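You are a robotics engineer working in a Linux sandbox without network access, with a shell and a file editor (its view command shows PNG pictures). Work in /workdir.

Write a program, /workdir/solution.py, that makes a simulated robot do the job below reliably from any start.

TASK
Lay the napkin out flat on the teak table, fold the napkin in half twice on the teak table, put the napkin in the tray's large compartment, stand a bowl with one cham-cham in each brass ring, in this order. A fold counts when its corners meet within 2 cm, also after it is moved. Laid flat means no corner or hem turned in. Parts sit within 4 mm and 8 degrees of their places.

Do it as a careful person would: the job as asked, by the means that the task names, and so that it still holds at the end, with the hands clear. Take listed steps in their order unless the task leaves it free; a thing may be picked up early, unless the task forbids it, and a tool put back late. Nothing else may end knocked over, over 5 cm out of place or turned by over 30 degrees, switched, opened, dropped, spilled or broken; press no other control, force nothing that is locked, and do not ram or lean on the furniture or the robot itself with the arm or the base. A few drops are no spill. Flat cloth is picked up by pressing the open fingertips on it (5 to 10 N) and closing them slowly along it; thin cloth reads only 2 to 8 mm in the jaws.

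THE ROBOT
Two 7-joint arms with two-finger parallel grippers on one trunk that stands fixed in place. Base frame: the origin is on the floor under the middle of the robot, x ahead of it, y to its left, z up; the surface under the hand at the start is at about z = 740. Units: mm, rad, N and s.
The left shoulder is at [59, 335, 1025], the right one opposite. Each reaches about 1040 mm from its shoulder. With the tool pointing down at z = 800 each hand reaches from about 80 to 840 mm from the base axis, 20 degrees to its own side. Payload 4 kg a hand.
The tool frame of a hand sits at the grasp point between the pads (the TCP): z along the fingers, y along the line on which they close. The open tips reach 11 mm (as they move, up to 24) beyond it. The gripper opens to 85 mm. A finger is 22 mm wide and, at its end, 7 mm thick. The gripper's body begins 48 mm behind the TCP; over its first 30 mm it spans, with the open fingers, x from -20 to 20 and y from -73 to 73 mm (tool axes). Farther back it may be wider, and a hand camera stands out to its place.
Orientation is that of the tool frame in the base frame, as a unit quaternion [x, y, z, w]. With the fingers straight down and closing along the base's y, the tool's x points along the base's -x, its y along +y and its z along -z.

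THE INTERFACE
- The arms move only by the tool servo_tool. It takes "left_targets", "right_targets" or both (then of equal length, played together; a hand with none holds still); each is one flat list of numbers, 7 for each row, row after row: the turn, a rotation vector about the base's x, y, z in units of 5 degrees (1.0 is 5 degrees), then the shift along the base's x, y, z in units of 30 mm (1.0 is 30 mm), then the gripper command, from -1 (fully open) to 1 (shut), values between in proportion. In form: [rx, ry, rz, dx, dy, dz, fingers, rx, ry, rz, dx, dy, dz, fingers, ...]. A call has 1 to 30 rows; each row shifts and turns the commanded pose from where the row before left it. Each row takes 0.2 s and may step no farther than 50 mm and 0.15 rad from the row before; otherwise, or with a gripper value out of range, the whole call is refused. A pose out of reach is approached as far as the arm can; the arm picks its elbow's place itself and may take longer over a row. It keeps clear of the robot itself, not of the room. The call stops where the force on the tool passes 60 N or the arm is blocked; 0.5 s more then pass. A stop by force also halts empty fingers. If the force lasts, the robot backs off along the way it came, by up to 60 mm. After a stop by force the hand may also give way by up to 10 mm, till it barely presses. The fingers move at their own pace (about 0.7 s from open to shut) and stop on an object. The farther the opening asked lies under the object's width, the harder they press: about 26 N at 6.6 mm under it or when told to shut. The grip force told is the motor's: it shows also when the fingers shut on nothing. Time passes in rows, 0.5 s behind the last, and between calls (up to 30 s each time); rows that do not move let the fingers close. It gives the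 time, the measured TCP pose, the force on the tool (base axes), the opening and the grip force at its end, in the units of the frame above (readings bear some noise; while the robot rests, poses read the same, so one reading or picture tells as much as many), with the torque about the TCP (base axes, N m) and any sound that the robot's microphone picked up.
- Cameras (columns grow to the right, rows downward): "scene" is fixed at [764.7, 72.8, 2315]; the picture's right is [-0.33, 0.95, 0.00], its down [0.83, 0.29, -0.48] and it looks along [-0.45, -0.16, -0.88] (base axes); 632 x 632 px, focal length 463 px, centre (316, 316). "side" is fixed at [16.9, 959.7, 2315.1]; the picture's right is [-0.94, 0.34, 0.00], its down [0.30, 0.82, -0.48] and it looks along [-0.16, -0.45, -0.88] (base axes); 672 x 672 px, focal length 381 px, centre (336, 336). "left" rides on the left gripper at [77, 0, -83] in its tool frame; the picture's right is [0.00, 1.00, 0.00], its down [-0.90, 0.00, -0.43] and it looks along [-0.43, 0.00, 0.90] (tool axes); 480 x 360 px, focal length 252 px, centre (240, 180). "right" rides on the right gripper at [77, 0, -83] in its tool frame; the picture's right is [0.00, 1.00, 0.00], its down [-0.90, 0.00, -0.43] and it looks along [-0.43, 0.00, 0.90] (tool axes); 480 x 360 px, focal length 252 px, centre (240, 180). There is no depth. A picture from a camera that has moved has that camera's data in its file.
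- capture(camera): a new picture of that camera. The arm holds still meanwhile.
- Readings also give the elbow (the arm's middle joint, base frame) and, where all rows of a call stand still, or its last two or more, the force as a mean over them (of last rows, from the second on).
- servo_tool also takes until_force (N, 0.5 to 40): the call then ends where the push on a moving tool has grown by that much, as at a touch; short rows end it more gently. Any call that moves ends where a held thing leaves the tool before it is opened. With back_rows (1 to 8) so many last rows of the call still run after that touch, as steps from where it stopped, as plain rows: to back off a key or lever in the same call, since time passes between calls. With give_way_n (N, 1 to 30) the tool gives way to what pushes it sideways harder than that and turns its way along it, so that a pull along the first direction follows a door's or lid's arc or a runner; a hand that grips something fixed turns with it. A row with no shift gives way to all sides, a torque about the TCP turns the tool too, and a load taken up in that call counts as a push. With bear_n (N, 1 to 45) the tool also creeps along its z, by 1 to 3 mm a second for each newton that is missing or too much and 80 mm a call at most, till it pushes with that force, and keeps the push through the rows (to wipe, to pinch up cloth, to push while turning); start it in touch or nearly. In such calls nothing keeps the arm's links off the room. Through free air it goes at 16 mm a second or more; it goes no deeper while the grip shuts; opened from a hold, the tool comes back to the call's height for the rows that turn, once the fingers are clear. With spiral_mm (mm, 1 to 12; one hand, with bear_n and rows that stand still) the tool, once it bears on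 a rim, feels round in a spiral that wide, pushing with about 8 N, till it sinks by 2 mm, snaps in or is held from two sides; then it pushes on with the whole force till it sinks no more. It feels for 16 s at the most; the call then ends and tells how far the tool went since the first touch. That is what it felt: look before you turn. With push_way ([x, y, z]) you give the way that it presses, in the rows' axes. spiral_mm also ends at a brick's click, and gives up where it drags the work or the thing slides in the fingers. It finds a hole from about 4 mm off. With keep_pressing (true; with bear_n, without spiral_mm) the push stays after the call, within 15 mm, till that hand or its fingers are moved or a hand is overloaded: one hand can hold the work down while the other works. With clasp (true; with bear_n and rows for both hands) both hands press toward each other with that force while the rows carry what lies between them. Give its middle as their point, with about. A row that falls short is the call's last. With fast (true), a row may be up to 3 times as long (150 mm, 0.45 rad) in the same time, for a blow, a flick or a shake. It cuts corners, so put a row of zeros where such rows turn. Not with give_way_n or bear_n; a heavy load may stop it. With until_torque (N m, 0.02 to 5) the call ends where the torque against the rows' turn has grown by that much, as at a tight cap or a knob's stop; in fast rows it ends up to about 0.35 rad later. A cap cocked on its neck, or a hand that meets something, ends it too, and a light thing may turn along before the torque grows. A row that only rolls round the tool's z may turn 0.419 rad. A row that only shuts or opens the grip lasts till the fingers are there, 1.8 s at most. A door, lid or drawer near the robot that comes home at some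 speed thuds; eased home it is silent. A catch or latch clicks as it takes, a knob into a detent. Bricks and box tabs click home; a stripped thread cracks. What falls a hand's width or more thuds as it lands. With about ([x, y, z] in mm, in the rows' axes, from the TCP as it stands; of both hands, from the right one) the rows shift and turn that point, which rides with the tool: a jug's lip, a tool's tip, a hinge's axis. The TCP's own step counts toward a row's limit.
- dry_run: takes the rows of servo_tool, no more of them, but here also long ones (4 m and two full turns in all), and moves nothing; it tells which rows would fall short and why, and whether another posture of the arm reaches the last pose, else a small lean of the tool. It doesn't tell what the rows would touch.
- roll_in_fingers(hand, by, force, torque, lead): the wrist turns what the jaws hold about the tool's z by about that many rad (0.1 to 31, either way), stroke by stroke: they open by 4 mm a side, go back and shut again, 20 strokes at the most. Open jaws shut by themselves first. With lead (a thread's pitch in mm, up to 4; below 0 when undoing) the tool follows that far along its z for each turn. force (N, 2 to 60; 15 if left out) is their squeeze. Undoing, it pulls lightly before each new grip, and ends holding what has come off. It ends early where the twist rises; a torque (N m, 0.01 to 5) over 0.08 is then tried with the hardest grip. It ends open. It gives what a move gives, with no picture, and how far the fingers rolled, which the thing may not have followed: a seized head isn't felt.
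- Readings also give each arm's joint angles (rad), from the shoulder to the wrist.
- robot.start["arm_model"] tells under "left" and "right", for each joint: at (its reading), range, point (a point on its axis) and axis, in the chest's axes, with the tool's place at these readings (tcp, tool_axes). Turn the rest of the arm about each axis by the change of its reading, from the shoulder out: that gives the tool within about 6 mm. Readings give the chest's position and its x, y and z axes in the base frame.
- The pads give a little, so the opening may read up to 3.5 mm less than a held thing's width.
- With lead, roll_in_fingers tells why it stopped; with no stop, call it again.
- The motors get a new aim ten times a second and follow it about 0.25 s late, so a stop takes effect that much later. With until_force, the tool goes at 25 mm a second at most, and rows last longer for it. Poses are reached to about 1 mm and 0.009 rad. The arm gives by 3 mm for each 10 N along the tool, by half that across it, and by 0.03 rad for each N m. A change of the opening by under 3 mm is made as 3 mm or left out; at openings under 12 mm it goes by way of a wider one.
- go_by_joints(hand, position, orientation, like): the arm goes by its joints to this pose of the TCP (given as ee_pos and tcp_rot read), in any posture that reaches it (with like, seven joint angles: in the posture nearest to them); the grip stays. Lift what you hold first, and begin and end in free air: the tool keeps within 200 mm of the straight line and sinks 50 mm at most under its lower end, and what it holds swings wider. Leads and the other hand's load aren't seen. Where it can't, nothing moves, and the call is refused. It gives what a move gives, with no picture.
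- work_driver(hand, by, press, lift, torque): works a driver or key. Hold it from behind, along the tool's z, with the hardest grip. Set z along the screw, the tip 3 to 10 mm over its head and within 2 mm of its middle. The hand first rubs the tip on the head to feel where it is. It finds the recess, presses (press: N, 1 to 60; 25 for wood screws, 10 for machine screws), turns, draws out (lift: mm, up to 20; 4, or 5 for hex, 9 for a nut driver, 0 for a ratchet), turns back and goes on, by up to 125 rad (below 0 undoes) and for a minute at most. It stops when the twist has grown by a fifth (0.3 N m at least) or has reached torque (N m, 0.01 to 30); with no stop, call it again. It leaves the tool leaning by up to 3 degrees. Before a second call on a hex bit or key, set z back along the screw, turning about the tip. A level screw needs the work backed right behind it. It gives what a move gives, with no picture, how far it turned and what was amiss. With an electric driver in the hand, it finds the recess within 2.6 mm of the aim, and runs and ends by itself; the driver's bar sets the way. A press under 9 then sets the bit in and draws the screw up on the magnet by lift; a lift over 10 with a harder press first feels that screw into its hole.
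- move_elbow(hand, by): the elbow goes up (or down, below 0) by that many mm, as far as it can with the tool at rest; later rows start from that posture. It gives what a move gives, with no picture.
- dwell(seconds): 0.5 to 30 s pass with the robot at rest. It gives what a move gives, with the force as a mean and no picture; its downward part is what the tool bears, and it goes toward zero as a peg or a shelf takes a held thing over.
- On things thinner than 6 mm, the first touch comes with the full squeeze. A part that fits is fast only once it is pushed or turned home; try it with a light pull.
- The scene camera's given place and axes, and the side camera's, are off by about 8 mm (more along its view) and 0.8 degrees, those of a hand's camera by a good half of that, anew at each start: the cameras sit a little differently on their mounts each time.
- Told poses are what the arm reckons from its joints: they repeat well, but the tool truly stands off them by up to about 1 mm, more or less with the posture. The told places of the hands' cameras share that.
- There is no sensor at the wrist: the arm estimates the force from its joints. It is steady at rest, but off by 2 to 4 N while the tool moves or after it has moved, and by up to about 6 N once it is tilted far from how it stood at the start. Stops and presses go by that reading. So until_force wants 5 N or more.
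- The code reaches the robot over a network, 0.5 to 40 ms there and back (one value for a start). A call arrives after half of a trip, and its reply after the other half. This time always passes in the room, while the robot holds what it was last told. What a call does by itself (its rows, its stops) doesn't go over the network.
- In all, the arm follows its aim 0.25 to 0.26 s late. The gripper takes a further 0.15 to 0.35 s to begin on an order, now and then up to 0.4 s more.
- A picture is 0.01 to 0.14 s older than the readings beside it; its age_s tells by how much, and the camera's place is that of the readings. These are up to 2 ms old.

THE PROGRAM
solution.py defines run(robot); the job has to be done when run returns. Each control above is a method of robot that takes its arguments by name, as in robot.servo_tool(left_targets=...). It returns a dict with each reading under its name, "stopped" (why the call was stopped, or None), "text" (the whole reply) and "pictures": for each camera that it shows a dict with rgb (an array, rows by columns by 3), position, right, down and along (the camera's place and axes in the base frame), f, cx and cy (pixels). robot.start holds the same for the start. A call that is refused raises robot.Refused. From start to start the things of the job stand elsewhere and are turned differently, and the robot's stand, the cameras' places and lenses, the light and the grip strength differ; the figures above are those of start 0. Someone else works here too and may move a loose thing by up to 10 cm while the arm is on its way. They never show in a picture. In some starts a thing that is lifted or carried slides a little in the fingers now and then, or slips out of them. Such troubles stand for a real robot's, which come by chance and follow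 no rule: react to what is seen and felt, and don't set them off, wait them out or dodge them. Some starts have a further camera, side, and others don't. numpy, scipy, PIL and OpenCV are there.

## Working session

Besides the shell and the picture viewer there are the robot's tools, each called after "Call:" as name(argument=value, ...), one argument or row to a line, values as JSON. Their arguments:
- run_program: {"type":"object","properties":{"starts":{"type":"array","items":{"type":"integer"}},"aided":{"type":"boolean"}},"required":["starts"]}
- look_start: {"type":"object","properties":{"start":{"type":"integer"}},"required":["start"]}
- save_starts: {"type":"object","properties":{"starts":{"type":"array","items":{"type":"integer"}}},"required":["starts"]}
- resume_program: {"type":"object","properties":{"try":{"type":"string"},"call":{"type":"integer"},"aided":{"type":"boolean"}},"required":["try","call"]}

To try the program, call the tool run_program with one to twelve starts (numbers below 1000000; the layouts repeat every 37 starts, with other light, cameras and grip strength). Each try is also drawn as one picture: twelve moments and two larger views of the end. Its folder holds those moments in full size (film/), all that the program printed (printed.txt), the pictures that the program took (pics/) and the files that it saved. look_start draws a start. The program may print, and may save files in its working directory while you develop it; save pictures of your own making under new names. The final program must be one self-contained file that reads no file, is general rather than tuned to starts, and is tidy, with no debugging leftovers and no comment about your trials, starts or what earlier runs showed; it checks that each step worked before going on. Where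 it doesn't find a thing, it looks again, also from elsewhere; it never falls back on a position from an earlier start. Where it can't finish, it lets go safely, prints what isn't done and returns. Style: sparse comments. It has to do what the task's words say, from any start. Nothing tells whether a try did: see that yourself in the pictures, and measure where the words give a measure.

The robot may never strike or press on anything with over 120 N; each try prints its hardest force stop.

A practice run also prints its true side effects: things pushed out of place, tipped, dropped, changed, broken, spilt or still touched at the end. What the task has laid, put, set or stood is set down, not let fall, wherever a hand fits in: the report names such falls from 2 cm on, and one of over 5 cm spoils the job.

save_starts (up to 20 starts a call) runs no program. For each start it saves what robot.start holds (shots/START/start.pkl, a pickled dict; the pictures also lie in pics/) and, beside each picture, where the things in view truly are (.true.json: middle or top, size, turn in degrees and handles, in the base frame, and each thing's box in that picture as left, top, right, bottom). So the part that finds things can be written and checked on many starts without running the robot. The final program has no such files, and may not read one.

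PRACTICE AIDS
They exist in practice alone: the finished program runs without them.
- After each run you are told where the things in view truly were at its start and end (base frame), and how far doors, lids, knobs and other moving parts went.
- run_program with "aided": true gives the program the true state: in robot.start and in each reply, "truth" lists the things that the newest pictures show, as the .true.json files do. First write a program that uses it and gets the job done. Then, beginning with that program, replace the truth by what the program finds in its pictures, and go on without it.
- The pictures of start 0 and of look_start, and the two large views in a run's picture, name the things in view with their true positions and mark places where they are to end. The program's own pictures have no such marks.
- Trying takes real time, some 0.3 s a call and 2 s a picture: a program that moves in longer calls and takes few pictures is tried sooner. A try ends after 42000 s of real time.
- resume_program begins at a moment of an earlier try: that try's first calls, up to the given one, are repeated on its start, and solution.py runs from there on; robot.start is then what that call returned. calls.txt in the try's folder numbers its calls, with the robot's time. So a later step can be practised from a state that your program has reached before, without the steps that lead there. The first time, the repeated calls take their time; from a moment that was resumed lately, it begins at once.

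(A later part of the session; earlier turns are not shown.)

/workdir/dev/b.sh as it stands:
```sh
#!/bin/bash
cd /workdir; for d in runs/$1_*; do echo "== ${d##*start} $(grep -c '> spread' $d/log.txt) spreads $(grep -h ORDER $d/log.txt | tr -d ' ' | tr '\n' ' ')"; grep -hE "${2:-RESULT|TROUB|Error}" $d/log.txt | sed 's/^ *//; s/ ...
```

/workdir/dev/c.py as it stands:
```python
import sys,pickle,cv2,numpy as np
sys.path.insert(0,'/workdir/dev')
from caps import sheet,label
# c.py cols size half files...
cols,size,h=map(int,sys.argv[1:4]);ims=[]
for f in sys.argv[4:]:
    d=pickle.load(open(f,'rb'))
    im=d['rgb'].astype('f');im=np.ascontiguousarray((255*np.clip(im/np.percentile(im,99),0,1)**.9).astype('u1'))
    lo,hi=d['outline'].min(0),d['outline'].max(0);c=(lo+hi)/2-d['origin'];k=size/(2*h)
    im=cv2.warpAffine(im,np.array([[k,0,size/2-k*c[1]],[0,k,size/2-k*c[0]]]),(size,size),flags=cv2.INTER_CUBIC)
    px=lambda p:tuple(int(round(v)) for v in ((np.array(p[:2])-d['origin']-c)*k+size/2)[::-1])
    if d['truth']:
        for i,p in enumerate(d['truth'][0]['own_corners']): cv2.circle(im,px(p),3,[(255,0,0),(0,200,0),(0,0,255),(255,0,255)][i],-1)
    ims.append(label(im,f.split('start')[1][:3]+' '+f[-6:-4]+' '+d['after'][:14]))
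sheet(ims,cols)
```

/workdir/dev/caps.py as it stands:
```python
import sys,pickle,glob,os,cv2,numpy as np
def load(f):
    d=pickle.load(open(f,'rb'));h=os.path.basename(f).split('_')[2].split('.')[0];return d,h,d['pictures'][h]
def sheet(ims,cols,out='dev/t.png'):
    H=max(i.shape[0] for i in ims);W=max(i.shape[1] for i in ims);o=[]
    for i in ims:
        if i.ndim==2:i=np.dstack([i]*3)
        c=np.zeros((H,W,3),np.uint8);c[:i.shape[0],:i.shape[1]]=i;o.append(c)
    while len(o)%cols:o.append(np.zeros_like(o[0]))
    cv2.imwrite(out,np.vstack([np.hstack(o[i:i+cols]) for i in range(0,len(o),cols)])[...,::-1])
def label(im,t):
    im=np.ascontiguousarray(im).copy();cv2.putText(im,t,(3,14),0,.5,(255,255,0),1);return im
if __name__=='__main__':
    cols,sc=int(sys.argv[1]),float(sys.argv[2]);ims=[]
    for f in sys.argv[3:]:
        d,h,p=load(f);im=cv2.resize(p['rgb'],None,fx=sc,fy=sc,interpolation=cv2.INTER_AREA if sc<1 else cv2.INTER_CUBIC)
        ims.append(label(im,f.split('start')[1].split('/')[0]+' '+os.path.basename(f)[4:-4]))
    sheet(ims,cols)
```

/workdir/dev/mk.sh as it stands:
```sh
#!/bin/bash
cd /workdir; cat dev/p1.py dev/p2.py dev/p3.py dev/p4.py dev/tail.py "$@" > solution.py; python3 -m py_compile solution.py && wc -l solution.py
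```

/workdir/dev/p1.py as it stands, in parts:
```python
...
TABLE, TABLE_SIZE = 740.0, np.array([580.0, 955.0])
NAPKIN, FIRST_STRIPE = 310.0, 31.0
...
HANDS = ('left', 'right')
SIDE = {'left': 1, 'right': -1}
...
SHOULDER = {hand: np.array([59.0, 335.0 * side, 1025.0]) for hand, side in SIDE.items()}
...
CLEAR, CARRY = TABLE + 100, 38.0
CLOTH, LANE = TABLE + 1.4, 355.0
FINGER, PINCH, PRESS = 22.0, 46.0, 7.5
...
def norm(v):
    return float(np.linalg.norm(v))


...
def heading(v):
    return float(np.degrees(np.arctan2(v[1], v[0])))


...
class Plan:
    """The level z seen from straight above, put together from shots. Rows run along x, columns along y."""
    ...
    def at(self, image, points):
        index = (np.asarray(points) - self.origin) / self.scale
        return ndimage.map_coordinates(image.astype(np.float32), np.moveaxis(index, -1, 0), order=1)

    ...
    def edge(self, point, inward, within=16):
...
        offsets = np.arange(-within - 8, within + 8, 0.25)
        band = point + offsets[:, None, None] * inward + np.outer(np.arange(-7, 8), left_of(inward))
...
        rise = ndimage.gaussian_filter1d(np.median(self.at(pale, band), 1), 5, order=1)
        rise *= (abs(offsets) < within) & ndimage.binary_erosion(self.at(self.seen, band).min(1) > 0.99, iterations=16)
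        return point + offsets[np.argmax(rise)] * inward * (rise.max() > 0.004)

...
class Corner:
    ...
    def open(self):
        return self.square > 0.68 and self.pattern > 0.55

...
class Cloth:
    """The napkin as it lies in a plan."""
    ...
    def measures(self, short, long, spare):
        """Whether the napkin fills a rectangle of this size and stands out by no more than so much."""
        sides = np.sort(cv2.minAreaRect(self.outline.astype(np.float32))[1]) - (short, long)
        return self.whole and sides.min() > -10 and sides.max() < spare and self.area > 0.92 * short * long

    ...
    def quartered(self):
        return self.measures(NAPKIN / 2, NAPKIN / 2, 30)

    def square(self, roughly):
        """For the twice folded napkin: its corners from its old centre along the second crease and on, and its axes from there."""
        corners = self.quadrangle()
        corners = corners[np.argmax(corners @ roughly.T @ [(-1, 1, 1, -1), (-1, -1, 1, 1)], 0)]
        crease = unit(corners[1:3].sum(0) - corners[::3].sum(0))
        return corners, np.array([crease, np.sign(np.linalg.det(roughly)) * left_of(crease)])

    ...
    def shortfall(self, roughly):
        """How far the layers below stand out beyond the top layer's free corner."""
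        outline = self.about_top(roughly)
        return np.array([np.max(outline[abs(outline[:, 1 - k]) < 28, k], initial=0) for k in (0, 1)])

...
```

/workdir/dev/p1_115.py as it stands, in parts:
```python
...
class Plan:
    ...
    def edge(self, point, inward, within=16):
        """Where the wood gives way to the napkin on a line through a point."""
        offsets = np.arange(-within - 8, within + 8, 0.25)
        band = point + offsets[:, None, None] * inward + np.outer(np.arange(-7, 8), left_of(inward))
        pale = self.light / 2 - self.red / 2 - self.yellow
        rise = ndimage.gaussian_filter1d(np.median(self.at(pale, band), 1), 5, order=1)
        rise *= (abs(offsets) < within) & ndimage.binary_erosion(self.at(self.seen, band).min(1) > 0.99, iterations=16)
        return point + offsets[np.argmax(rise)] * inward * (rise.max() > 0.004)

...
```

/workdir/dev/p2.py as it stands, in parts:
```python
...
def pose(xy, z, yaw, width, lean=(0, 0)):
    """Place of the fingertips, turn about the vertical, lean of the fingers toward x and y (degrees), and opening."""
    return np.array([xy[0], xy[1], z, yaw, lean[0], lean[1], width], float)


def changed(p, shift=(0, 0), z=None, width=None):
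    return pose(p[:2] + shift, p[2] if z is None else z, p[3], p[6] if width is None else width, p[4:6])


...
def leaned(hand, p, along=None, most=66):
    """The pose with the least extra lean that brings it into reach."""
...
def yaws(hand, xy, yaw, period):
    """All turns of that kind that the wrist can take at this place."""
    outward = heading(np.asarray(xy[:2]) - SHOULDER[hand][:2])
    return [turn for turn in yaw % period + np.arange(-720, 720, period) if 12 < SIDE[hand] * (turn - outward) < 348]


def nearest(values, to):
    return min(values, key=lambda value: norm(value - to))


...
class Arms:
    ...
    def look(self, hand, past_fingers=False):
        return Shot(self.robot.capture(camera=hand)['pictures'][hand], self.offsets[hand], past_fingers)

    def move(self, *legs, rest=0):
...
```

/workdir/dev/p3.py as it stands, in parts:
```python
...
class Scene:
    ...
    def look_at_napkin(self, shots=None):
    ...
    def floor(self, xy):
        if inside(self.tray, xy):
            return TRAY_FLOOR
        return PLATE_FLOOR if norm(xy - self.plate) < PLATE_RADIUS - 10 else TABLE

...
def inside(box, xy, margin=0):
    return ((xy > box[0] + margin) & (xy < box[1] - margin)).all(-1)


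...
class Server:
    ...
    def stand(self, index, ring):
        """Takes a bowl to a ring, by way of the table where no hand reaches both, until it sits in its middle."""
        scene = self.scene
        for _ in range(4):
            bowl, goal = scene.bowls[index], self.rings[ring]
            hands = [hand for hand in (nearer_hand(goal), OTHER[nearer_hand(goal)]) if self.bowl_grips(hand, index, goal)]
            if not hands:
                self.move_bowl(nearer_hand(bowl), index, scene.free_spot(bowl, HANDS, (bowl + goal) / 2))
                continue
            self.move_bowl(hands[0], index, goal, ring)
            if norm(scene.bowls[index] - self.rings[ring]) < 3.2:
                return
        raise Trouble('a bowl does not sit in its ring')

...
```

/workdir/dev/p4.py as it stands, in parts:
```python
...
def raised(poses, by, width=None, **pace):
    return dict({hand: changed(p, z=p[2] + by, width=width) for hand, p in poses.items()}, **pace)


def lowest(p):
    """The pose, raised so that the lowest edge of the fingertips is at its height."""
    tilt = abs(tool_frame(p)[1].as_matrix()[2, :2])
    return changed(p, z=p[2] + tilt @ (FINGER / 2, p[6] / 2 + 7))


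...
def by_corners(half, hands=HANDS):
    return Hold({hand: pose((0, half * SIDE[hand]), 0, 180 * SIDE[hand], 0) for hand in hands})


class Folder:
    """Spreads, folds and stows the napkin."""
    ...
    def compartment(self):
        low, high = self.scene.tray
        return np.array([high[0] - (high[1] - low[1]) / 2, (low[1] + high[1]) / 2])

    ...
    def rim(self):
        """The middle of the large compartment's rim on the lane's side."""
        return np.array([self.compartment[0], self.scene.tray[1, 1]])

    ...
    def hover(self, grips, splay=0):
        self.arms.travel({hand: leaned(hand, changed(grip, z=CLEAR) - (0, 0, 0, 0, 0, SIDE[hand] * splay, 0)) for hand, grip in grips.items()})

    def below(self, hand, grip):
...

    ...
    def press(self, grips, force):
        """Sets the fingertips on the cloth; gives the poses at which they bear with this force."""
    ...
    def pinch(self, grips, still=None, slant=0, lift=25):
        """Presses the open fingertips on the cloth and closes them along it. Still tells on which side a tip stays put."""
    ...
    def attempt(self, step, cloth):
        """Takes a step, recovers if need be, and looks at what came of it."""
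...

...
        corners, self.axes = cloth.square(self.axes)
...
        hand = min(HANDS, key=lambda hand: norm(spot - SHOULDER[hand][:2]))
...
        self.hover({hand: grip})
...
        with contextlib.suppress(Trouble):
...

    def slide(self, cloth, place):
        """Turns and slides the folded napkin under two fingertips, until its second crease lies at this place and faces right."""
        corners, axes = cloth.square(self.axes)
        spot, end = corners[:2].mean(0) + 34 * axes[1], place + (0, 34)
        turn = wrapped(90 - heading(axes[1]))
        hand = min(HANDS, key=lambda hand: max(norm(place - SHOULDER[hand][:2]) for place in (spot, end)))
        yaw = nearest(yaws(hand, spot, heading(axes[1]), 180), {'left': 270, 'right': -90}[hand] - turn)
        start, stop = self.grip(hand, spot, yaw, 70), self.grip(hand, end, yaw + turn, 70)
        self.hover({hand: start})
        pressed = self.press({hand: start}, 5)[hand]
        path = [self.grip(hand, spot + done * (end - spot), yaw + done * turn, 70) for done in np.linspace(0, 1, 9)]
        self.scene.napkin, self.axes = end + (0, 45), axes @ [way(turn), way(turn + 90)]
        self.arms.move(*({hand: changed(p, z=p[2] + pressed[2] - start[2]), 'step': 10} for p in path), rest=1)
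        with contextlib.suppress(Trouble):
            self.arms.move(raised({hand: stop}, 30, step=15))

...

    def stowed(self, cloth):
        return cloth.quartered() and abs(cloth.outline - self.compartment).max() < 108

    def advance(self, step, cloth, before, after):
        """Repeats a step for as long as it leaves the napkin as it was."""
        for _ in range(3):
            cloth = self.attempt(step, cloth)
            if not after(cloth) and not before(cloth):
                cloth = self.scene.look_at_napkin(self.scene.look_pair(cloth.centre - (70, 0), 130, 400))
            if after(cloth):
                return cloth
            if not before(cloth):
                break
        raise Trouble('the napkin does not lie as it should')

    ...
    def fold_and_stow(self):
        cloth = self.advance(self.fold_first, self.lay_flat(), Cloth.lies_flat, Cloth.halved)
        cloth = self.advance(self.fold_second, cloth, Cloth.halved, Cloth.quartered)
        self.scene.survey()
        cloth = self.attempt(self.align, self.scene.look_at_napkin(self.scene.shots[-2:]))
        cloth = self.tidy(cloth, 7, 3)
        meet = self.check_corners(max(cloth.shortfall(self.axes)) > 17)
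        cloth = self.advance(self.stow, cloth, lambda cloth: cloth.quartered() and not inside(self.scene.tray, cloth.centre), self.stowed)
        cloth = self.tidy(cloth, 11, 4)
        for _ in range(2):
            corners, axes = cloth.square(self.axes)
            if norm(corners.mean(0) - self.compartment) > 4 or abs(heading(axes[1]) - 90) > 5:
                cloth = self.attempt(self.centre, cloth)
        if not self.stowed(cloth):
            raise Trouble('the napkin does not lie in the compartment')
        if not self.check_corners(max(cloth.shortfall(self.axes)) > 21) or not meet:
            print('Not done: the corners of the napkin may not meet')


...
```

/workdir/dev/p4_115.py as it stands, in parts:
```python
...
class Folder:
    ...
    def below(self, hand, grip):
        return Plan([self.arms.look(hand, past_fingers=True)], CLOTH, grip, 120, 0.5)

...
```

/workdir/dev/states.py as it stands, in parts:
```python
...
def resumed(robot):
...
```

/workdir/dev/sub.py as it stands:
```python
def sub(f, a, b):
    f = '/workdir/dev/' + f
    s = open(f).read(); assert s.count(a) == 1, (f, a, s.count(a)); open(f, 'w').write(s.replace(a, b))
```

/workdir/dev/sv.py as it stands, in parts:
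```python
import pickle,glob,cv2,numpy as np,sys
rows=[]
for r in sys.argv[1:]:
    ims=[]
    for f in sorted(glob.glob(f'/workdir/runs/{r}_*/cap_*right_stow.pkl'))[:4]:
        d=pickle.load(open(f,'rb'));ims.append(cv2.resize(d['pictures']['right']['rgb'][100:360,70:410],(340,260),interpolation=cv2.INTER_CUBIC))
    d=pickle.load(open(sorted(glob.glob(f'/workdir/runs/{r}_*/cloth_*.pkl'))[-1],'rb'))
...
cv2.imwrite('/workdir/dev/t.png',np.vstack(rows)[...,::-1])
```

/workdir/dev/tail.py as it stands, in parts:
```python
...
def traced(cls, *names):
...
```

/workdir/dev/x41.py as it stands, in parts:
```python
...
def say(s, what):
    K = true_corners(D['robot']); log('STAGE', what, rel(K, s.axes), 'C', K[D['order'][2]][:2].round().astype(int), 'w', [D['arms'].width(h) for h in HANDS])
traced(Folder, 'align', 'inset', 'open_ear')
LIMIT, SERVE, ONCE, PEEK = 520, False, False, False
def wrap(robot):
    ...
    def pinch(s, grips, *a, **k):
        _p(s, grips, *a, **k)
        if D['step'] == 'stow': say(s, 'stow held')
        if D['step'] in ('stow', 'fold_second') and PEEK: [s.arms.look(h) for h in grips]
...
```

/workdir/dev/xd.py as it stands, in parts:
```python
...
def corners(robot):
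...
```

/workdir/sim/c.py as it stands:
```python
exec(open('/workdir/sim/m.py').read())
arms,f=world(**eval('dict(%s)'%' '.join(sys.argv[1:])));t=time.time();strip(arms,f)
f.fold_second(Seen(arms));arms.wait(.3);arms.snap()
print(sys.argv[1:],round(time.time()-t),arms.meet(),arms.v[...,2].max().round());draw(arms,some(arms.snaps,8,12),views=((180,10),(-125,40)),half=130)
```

```bash
cd /workdir; for r in 118 119; do dev/b.sh $r "VAR|STAGE|RESULT|TROUB|Error" 20; done; python3 dev/sv.py 118 119
```

```text
== 1009 0 spreads 
VAR 0 3 62 20
 stow held max 13 A [-8 -10] B [1 -3] D [-5 -3] z [3 4 1 0] C [553 -35] w [69.6, 9.1]
 unpinned max 12 A [-7 -9] B [0 -2] D [-6 -3] z [4 3 2 1] C [553 -34] w [69.3, 9.1]
 at rim max 18 A [-2 -18] B [1 -3] D [-5 -3] z [3 4 2 1] C [555 -131] w [69.3, 9.1]
 dragged max 19 A [-1 -19] B [0 -2] D [-5 -1] z [7 8 6 5] C [556 -257] w [69.3, 9.1]
stow max 19 A [-2 -19] B [-1 -2] D [-6 -1] z [7 8 6 5] short [0 14] rect [154 164] v 90 Av 138 off [1 5]
== 1009 0 spreads 
VAR 0 2.5 78 28
 stow held max 14 A [-8 -11] B [0 -3] D [-6 -3] z [3 5 2 1] C [554 -36] w [69.3, 3.5]
 unpinned max 13 A [-4 -12] B [1 -3] D [-5 -3] z [4 4 2 1] C [553 -32] w [69.3, 3.5]
 at rim max 32 A [3 -32] B [4 -16] D [-5 -2] z [3 5 2 1] C [560 -142] w [69.3, 3.5]
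 dragged max 37 A [3 -36] B [3 -18] D [-5 0] z [7 8 9 8] C [562 -249] w [69.3, 3.5]
stow max 38 A [6 -37] B [5 -18] D [-5 0] z [7 9 6 5] short [0 32] rect [163 168] v 87 Av 130 off [5 10]
```

View /workdir/dev/t.png

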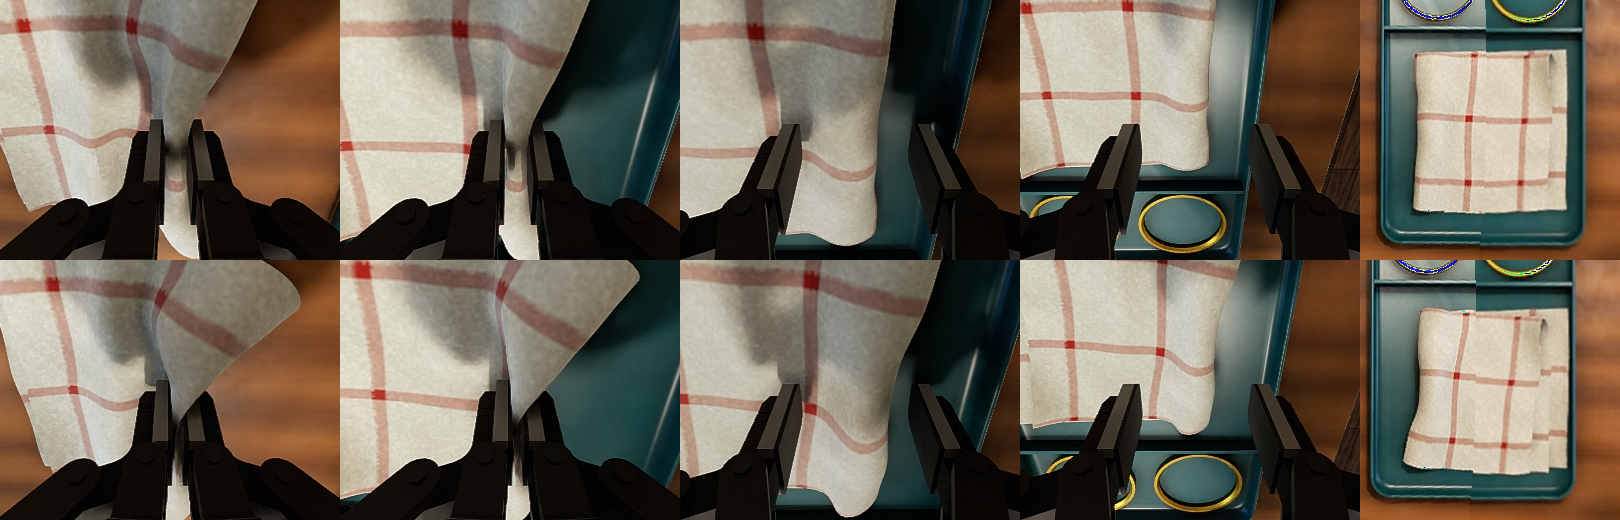

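```bash
cd /workdir/dev; python3 - <<'E'
from sub import sub
sub('p1.py','''        """Where the wood gives way to the napkin on a line through a point."""''','''        """Where the wood or the tray gives way to the napkin on a line through a point."""''')
sub('p1.py','pale = self.light / 2 - self.red / 2 - self.yellow','pale = self.light / 2 - abs(self.red - 0.05) / 2 - self.yellow')
sub('p4.py','return Plan([self.arms.look(hand, past_fingers=True)], CLOTH, grip, 120, 0.5)','return Plan([self.arms.look(hand, past_fingers=True)], CLOTH + self.scene.floor(grip[:2]) - TABLE, grip, 120, 0.5)')
sub('p4.py','''    def slide(self, cloth, place):''','''    def draw_top(self, cloth):
        """Pins the lower layers where they stand out, and draws the top layer toward them with the other fingertip."""
        corners, self.axes = cloth.square(self.axes)
        (crease, across), by = self.axes, min(cloth.shortfall(self.axes)[1], 32)
        inset = -(PINCH / 2 + 6) * across
        spot = corners[2] - 32 * crease + inset
        hand = min(HANDS, key=lambda hand: norm(spot - SHOULDER[hand][:2]))
        grip = self.grip(hand, spot, nearest(yaws(hand, spot, heading(across) + 90, 180), 180 * SIDE[hand]), PINCH, -across)
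        self.hover({hand: grip})
        pressed = self.press({hand: self.inset(hand, grip, inset)}, PRESS)[hand]
        legs = [{hand: changed(pressed, done / 2 * across, width=PINCH - done)} for done in np.linspace(0, by, int(by / 4) + 1)]
        self.arms.move(*legs, rest=2)
        with contextlib.suppress(Trouble):
            self.arms.move(raised(legs[-1], 30, step=15))

    def slide(self, cloth, place):''')
E
cd ..; cat > dev/x51.py <<'E'
traced(Folder, 'draw_top')
def trial(robot):
    scene, folder = resumed(robot)
    wrap(robot)
    cloth = folder.attempt(folder.stow, scene.look_at_napkin())
    for k in range(3):
        if cloth.shortfall(folder.axes)[1] < 9: break
        if cloth.outline[:, 1].max() > folder.rim[1] - 20: cloth = folder.attempt(folder.make_room, cloth)
        cloth = folder.attempt(folder.draw_top, cloth)
E
sed -i "s/if name in ('fold_second', 'align', 'smooth', 'stow', 'make_room', 'centre')/if name in ('fold_second', 'align', 'smooth', 'stow', 'make_room', 'centre', 'draw_top')/" dev/x41.py
dev/mk.sh dev/states.py dev/x41.py dev/x51.py
```

```text
1790 solution.py
```

Call:
resume_program(
  try="115_start1009",
  call=126,
  aided=true,
)

```text
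start 1009: the program ran to its end; ended at 312 s after 50 calls; force stops 0; side effects: none; picture: runs/120_start1009/film.png
truly, at the start (base frame, mm): napkin middle [405.0, -20.0, 762.0], its own corners [[484.0, -97.0, 741.0], [465.0, 8.0, 741.0], [429.0, 71.0, 746.0], [280.0, -63.0, 741.0]], 28% lying open; teak table top [533.0, -42.0, 740.0], turned 90.0 degrees; tray's large compartment top [484.0, -350.0, 744.0], turned 90.0 degrees; steel katori bowl middle [297.0, 330.0, 754.0], turned 173.0 degrees; coconut cham-cham middle [468.0, 271.0, 755.0], turned -164.0 degrees; steel katori bowl middle [323.0, 212.0, 754.0], turned -163.0 degrees; coconut cham-cham middle [484.0, 219.0, 755.0], turned -164.0 degrees; sweets plate middle [476.0, 245.0, 748.0], turned 106.0 degrees; teal tray middle [433.0, -350.0, 749.0], turned -90.0 degrees; chrome bezel middle [565.0, 522.0, 743.0], turned -90.0 degrees; large brass crown middle [455.0, 555.0, 747.0], turned -90.0 degrees; stove knob middle [655.0, 525.0, 751.0], turned -55.0 degrees
truly, at the end (base frame, mm): napkin middle [483.0, -358.0, 747.0], its own corners [[554.0, -275.0, 746.0], [551.0, -276.0, 745.0], [543.0, -289.0, 748.0], [549.0, -283.0, 747.0]], 26% lying open; teak table top [533.0, -42.0, 740.0], turned 90.0 degrees; tray's large compartment top [484.0, -350.0, 744.0], turned 90.0 degrees; steel katori bowl middle [297.0, 330.0, 754.0], turned 173.0 degrees; coconut cham-cham middle [468.0, 271.0, 755.0], turned -164.0 degrees; steel katori bowl middle [323.0, 212.0, 754.0], turned -163.0 degrees; coconut cham-cham middle [484.0, 219.0, 755.0], turned -164.0 degrees; teal tray middle [433.0, -350.0, 749.0], turned -90.0 degrees
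```

```bash
cd /workdir; dev/b.sh 120 "VAR|STAGE|RESULT|TROUB|Error" 20; grep -A10 "> draw_top" runs/120*/log.txt | cut -c1-140; python3 dev/c.py 5 300 115 runs/120*/cloth_*.pkl
```

```text
== 1009 0 spreads 
 stow held max 14 A [-8 -11] B [0 -3] D [-6 -3] z [2 4 1 0] C [554 -35] w [70.7, 2.1]
stow max 24 A [-8 -22] B [-6 -8] D [-4 -1] z [8 9 6 5] short [3 17] rect [156 166] v 96 Av 138 off [-5 -8]
aw_top max 21 A [-4 -21] B [-3 -9] D [-2 -1] z [8 9 6 5] short [3 15] rect [157 167] v 96 Av 139
e_room max 22 A [-5 -21] B [-3 -9] D [-3 -2] z [8 9 6 5] short [4 14] rect [154 167] v 90 Av 139 off [0 -15]
aw_top max 18 A [-11 -14] B [-5 -8] D [-3 -1] z [8 7 6 5] short [8 7] rect [153 168] v 92 Av 143
> draw_top
 #22 servo 265.4 l [ 299.2  620.7 1042.1] F[ 0.5 -0.6  0. ] w85.0/0.0 r [ 513.6 -301.1  862. ] F[-1.5 -0.2  0.8] w44.8/0.0  
 > inset right [ 513.9 -301.5  745.9 -173.6    0.1   -1.    46. ] [  3.2 -28.8]
  #23 cap_005_right_inset.pkl
 = [ 512.1 -285.8  745.9 -173.6    0.1   -1.    46. ]
 #24 servo 266.8 r [ 511.3 -285.3  792.9] F[ 0.9 -0.4 -0.4] w44.8/0.0  
 #25 servo 268.3 r [ 512.8 -285.6  767.1] F[-0.9  1.5  5. ] w45.1/0.4  
 #26 servo 270.2 r [ 512.7 -277.3  768.7] F[ 1.3 -2.5  8.1] w29.7/1.0  
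 #27 servo 271.1 r [ 511.2 -277.1  796.3] F[-1.2 -0.9  0.8] w29.0/0.1  
> look_at_napkin
 #28 servo 272.0 l [ 300.1  619.9 1041.9] F[-0.4  0.3 -0.2] w85.0/0.1 r [ 511.7 -276.9  863.5] F[ 2.9 -1.6  1.5] w29.0/0.1  
--
> draw_top
 #41 servo 300.8 l [ 299.3  621.  1041.2] F[-1.  -0.9  0.5] w85.0/0.0 r [ 523.7 -313.4  861.3] F[ 1.  -2.1  1.8] w46.5/0.0  
 > inset right [ 524.5 -314.3  745.9 -179.7    0.    -1.    46. ] [  0.1 -29. ]
  #42 cap_010_right_inset.pkl
 = [ 524.6 -318.3  745.9 -179.7    0.    -1.    46. ]
 #43 servo 302.2 r [ 524.6 -317.4  793.6] F[ 0.2 -0.2 -0.1] w46.5/0.1  
 #44 servo 303.7 r [ 524.7 -317.9  767.4] F[ 0.  -2.2  4.9] w46.5/0.4  
 #45 servo 305.4 r [ 525.5 -311.4  769.5] F[ 0.1 -3.2  5.8] w30.8/1.2  
 #46 servo 306.3 r [ 524.3 -310.6  796.8] F[-0.9 -0.5 -0.1] w30.8/0.0  
> look_at_napkin
 #47 servo 307.2 l [ 300.3  618.9 1041.3] F[-1.5  0.1  1.1] w85.0/0.0 r [ 524.6 -310.8  864.7] F[ 0.8 -1.  -0.1] w30.8/0.1  
```

View /workdir/dev/t.png

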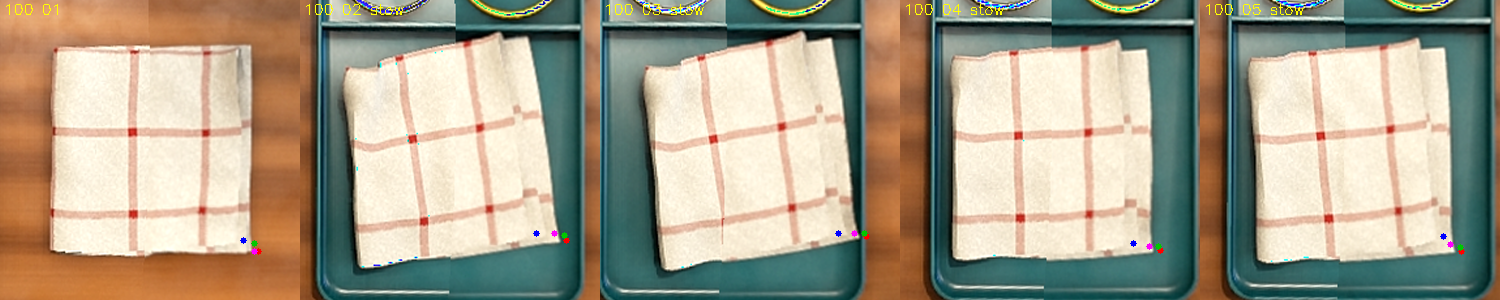

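```bash
cd /workdir; cp dev/p4_115.py dev/p4.py; cp dev/p1_115.py dev/p1.py
cat > dev/x52.py <<'E'
def stow(self, cloth):
    arms = self.arms
    corners, (crease, across) = cloth.square(self.axes)
    grip = self.grip('right', corners[:2].mean(0) + 10 * across, heading(across) - 270, 42, 4 * min(self.misses, 2) * across)
    spot = corners[2:].mean(0) + 30 * crease - 24 * across
    shift = np.array([self.compartment[0] - grip[0], self.rim[1] + 52 - spot[1]])
    pins = [self.grip('left', spot + done * shift, heading(across) + 180, 0, -12 * across) for done in np.linspace(0, 1, 6)]
    self.hover({'right': grip, 'left': pins[0]})
    grip = self.inset('right', grip, 10 * across)
    sunk = self.press({'left': pins[0]}, 6)['left'][2] - pins[0][2]
    self.pinch({'right': grip}, {'right': across}, slant=0.15 * across)
    held = changed(arms.pose['right'], 3 * across, CLOTH + 36)
    self.scene.napkin = self.rim
    arms.move(*({'left': changed(pin, z=pin[2] + sunk), 'right': lowest(leaned('right', changed(held, done * shift))), 'step': 12}
                for pin, done in zip(pins, np.linspace(0, 1, 6))))
    say(self, 'pushed'); arms.look('right')
    hold, end = by_corners(0, ['right']), arms.pose['right'][:2] - (0, 3)
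    arms.move(hold.at(end, 16, step=10), dict(hold.at(end, 16, 24), rows=2), {}, {}, hold.at(end - (0, 8), 22, 24, step=8),
              hold.at(end - (0, 22), 28, 24, step=8), hold.at(end - (0, 22), 50, 24))
    say(self, 'released'); arms.look('right')
    with contextlib.suppress(Trouble):
        arms.move({'left': changed(pins[-1], z=CLOTH + 30)})
    arms.move({'left': leaned('left', changed(pins[-1], z=CLOTH + 60)), 'right': hold.at(end - (0, 4), 40)['right']}, {'left': leaned('left', changed(pins[0], 120 * across, CLEAR))})
    say(self, 'unpinned')
    path = [self.grip('right', (end[0], y), -180, 0) for y in np.linspace(end[1] - 4, self.compartment[1] - 53, 4)]
    sunk = self.press({'right': path[0]}, 6)['right'][2] - path[0][2]
    say(self, 'pressed'); arms.look('right')
    self.scene.napkin, self.axes = self.compartment, np.diag([np.sign(crease[0]), 1])
    arms.move(*({'right': changed(p, z=p[2] + sunk), 'step': 12} for p in path), rest=1)
    say(self, 'slid'); arms.look('right')
    with contextlib.suppress(Trouble):
        arms.move(raised({'right': path[-1]}, 30, step=15))
Folder.stow = stow; traced(Folder, 'stow')
def trial(robot):
    scene, folder = resumed(robot)
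    wrap(robot)
    cloth = scene.look_at_napkin()
    folder.attempt(folder.stow, cloth)
E
dev/mk.sh dev/states.py dev/x41.py dev/x52.py
```

```text
1804 solution.py
```

Call:
resume_program(
  try="115_start1009",
  call=126,
  aided=true,
)

```text
start 1009: the program ran to its end; ended at 267 s after 34 calls; force stops 0; side effects: none; picture: runs/121_start1009/film.png
truly, at the start (base frame, mm): napkin middle [405.0, -20.0, 762.0], its own corners [[484.0, -97.0, 741.0], [465.0, 8.0, 741.0], [429.0, 71.0, 746.0], [280.0, -63.0, 741.0]], 28% lying open; teak table top [533.0, -42.0, 740.0], turned 90.0 degrees; tray's large compartment top [484.0, -350.0, 744.0], turned 90.0 degrees; steel katori bowl middle [297.0, 330.0, 754.0], turned 173.0 degrees; coconut cham-cham middle [468.0, 271.0, 755.0], turned -164.0 degrees; steel katori bowl middle [323.0, 212.0, 754.0], turned -163.0 degrees; coconut cham-cham middle [484.0, 219.0, 755.0], turned -164.0 degrees; sweets plate middle [476.0, 245.0, 748.0], turned 106.0 degrees; teal tray middle [433.0, -350.0, 749.0], turned -90.0 degrees; chrome bezel middle [565.0, 522.0, 743.0], turned -90.0 degrees; large brass crown middle [455.0, 555.0, 747.0], turned -90.0 degrees; stove knob middle [655.0, 525.0, 751.0], turned -55.0 degrees
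truly, at the end (base frame, mm): napkin middle [482.0, -326.0, 748.0], its own corners [[553.0, -247.0, 763.0], [547.0, -247.0, 760.0], [555.0, -274.0, 748.0], [554.0, -253.0, 752.0]], 26% lying open; teak table top [533.0, -42.0, 740.0], turned 90.0 degrees; tray's large compartment top [484.0, -350.0, 744.0], turned 90.0 degrees; steel katori bowl middle [297.0, 330.0, 754.0], turned 173.0 degrees; coconut cham-cham middle [468.0, 271.0, 755.0], turned -164.0 degrees; steel katori bowl middle [323.0, 212.0, 754.0], turned -163.0 degrees; coconut cham-cham middle [484.0, 219.0, 755.0], turned -164.0 degrees; teal tray middle [433.0, -350.0, 749.0], turned -90.0 degrees
```

```bash
cd /workdir; dev/b.sh 121 "VAR|STAGE|RESULT|TROUB|Error" 20; grep "servo" runs/121*/log.txt | tail -18 | cut -c1-140; python3 dev/sv.py 121
```

```text
== 1009 0 spreads 
 stow held max 12 A [-7 -9] B [0 -3] D [-6 -3] z [5 4 2 1] C [553 -35] w [0.0, 2.1]
 pushed max 12 A [-6 -10] B [1 -3] D [-5 -3] z [4 4 2 1] C [560 -160] w [0.0, 2.1]
 released max 11 A [-6 -9] B [1 -3] D [-5 -3] z [5 4 2 1] C [560 -160] w [0.0, 23.4]
 unpinned max 11 A [-7 -8] B [0 -2] D [-5 -3] z [5 4 2 1] C [560 -160] w [0.0, 0.0]
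 pressed max 11 A [-6 -9] B [0 -2] D [-5 -3] z [4 4 2 1] C [560 -160] w [0.0, 0.0]
 slid max 31 A [3 -27] B [1 -6] D [-6 0] z [8 12 23 21] C [553 -247] w [0.0, 0.0]
stow max 31 A [2 -27] B [1 -6] D [-6 0] z [8 12 23 20] short [0 25] rect [160 167] v 89 Av 134 off [0 21]
 #4 servo 233.1 l [505.  -59.7 863.4] F[-0.5 -0.1  0.7] w0.0/33.6 r [ 475.6 -183.1  861.9] F[-0.1 -0.6  0.9] w41.3/0.1  
 #6 servo 234.5 l [504.6 -60.2 792.9] F[ 0.9 -0.3 -0.1] w0.0/33.9  
 #7 servo 236.0 l [504.1 -60.6 768.6] F[-0.5  1.4  5.9] w0.0/34.2  
  #8 servo 237.3 r [ 476.6 -183.   789.6] F[ 0.4 -1.6  1.5] w41.3/0.0  
  #9 servo 238.8 r [ 476.8 -182.8  763.6] F[-0.9 -2.1  6.6] w41.6/0.3  
  #10 servo 241.1 r [ 477.4 -163.4  765.9] F[ 0.9 -1.2  9.8] w2.1/41.7  
  #11 servo 242.0 r [ 476.1 -161.   770.3] F[-0.7  1.5 -0.4] w2.1/41.9  
  #12 servo 242.9 r [ 476.5 -158.7  787.1] F[ 0.2 -0.8  0.7] w2.1/41.8  
 #14 servo 246.9 l [ 511.  -184.7  768.5] F[0.3 2.3 4.9] w0.0/33.9 r [ 482.3 -279.5  802. ] F[ 0.9  0.1 -0.3] w2.1/42.3  
 #17 servo 250.4 r [ 482.6 -305.4  815. ] F[ 1.1 -0.6  0.7] w23.4/0.0  
 #20 servo 251.2 l [ 510.4 -184.5  794.4] F[ 0.5  0.4 -1.2] w0.0/33.2  
 #21 servo 253.1 l [506.3  61.4 863.7] F[ 0.1 -0.4 -0.6] w0.0/33.6 r [ 482.7 -287.1  805.6] F[-0.4  0.2 -1.2] w0.0/33.7  
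 #23 servo 254.2 r [ 482.3 -287.   795.3] F[ 1.  -0.7 -0.2] w0.0/33.8  
 #24 servo 255.7 r [ 482.7 -287.1  768.9] F[-0.6 -0.1  4. ] w0.0/34.2  
 #27 servo 259.0 r [ 482.9 -399.8  768.9] F[-0.3  0.3  5.3] w0.0/34.3  
 #30 servo 260.2 r [ 482.4 -400.   799.9] F[ 0.2 -0.9 -1.4] w0.0/33.6  
 #31 servo 261.2 l [506.1  60.9 863.3] F[-0.5  0.6  0.2] w0.0/33.7 r [ 483.2 -400.   864.6] F[ 1.3 -0.1  0.6] w0.0/34.0  
 #32 servo 266.8 l [ 482.1 -189.8  984.6] F[ 0.1 -0.2  0.1] w85.0/0.0 r [ 481.8 -503.7  984.7] F[ 1.2 -0.4 -0.9] w85.0/0.1  
```

View /workdir/dev/t.png

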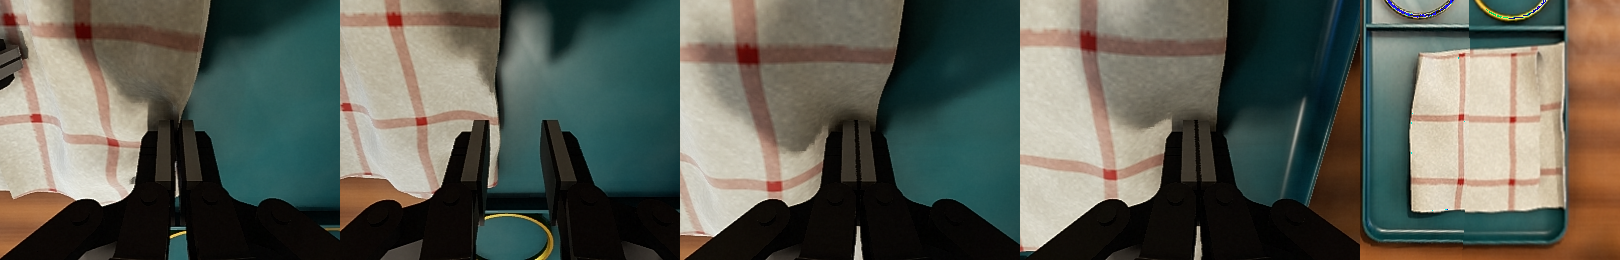

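```bash
cd /workdir/dev; python3 - <<'E'
from sub import sub
s=open('p4.py').read()
a=s.index('    def stow(self, cloth):'); b=s.index('    def stowed(self, cloth):')
new='''    def lift_over(self, cloth):
        """Lifts the second crease over the rim while the other hand slides the corners along, so that no layer is pulled."""
        arms, (corners, (crease, across)) = self.arms, cloth.square(self.axes)
        grip = self.grip('right', corners[:2].mean(0) + 10 * across, heading(across) - 270, 42, 4 * min(self.misses, 2) * across)
        spot = corners[2:].mean(0) + 30 * crease - 20 * across
        shifts = np.linspace((0, 0), (self.compartment[0] - grip[0], self.rim[1] + 40 - spot[1]), 6)
        pins = [self.grip('left', spot + shift, heading(across) + 180, 0, -12 * across) for shift in shifts]
        self.hover({'right': grip, 'left': pins[0]})
        grip = self.inset('right', grip, 10 * across)
        sunk = self.press({'left': pins[0]}, 6)['left'][2] - pins[0][2]
        self.pinch({'right': grip}, {'right': across}, slant=0.15 * across)
        held, self.scene.napkin = changed(arms.pose['right'], 3 * across, CLOTH + 36), self.rim
        arms.move(*({'left': changed(pin, z=pin[2] + sunk), 'right': leaned('right', changed(held, shift)), 'step': 12}
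                    for pin, shift in zip(pins, shifts)))
        hold, end = by_corners(0, ['right']), arms.pose['right'][:2] - (0, 3)
        arms.move(hold.at(end, 16, step=10), dict(hold.at(end, 16, 24), rows=2), {}, {}, hold.at(end - (0, 10), 20, 24, step=8),
                  hold.at(end - (0, 30), 24, 24, step=8), hold.at(end - (0, 30), 70, 24))
        with contextlib.suppress(Trouble):
            arms.move(raised({'left': pins[-1]}, 30))
        arms.move(raised({'left': pins[-1]}, 60), {'left': leaned('left', changed(pins[0], z=CLEAR))})

    def stow(self, cloth):
        """Takes the next step into the compartment."""
        beyond = self.rim[1] - cloth.square(self.axes)[0][:2, 1].mean()
        (self.make_room if beyond > 45 else self.lift_over if abs(beyond + 47) < 20 else self.align)(cloth)

'''
open('p4.py','w').write(s[:a]+new+s[b:])
sub('p4.py','''        for _ in range(3):
            cloth = self.attempt(step, cloth)''','''        for _ in range(4):
            cloth = self.attempt(step, cloth)''')
sub('p4.py','''lambda cloth: cloth.quartered() and not inside(self.scene.tray, cloth.centre), self.stowed)''','''Cloth.draped, self.stowed)''')
sub('p1.py','''    def square(self, roughly):''','''    def draped(self):
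        """Whether it is quartered, though it may look shorter for lying across a rim."""
        return self.measures(NAPKIN / 2 - 16, NAPKIN / 2, 40)

    def square(self, roughly):''')
E
cd ..; sed -i "s/traced(Folder, 'align', 'inset', 'open_ear')/traced(Folder, 'align', 'inset', 'open_ear', 'lift_over', 'make_room')/; s/if D\['step'\] == 'stow': say(s, 'stow held')/if D['step'] == 'lift_over': say(s, 'stow held')/" dev/x41.py
cat > dev/x53.py <<'E'
def trial(robot):
    scene, folder = resumed(robot)
    wrap(robot)
    cloth = folder.advance(folder.stow, scene.look_at_napkin(), Cloth.draped, folder.stowed)
E
dev/mk.sh dev/states.py dev/x41.py dev/x53.py
```

```text
1782 solution.py
```

Call:
resume_program(
  try="115_start1009",
  call=126,
  aided=true,
)

```text
start 1009: the program ran to its end; ended at 280 s after 30 calls; force stops 0; side effects: none; picture: runs/122_start1009/film.png
truly, at the start (base frame, mm): napkin middle [405.0, -20.0, 762.0], its own corners [[484.0, -97.0, 741.0], [465.0, 8.0, 741.0], [429.0, 71.0, 746.0], [280.0, -63.0, 741.0]], 28% lying open; teak table top [533.0, -42.0, 740.0], turned 90.0 degrees; tray's large compartment top [484.0, -350.0, 744.0], turned 90.0 degrees; steel katori bowl middle [297.0, 330.0, 754.0], turned 173.0 degrees; coconut cham-cham middle [468.0, 271.0, 755.0], turned -164.0 degrees; steel katori bowl middle [323.0, 212.0, 754.0], turned -163.0 degrees; coconut cham-cham middle [484.0, 219.0, 755.0], turned -164.0 degrees; sweets plate middle [476.0, 245.0, 748.0], turned 106.0 degrees; teal tray middle [433.0, -350.0, 749.0], turned -90.0 degrees; chrome bezel middle [565.0, 522.0, 743.0], turned -90.0 degrees; large brass crown middle [455.0, 555.0, 747.0], turned -90.0 degrees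; stove knob middle [655.0, 525.0, 751.0], turned -55.0 degrees
truly, at the end (base frame, mm): napkin middle [480.0, -360.0, 747.0], its own corners [[548.0, -271.0, 746.0], [542.0, -272.0, 745.0], [546.0, -301.0, 748.0], [539.0, -278.0, 750.0]], 27% lying open; teak table top [533.0, -42.0, 740.0], turned 90.0 degrees; tray's large compartment top [484.0, -350.0, 744.0], turned 90.0 degrees; steel katori bowl middle [297.0, 330.0, 754.0], turned 173.0 degrees; coconut cham-cham middle [468.0, 271.0, 755.0], turned -164.0 degrees; steel katori bowl middle [323.0, 212.0, 754.0], turned -163.0 degrees; coconut cham-cham middle [484.0, 219.0, 755.0], turned -164.0 degrees; teal tray middle [433.0, -350.0, 749.0], turned -90.0 degrees
```

```bash
cd /workdir; dev/b.sh 122 "VAR|STAGE|RESULT|TROUB|Error" 20; python3 dev/c.py 5 300 125 runs/122*/cloth_*.pkl
```

```text
== 1009 0 spreads 
 stow held max 13 A [-6 -11] B [0 -2] D [-5 -3] z [6 5 2 1] C [553 -35] w [0.0, 2.1]
stow max 10 A [-5 -8] B [0 -2] D [-6 -3] z [4 4 2 1] short [0 4] rect [134 170] v 86 Av 125 off [3 109]
stow max 30 A [-3 -30] B [-9 -7] D [-6 -1] z [8 10 6 5] short [1 25] rect [160 169] v 93 Av 134 off [-2 -13]
```

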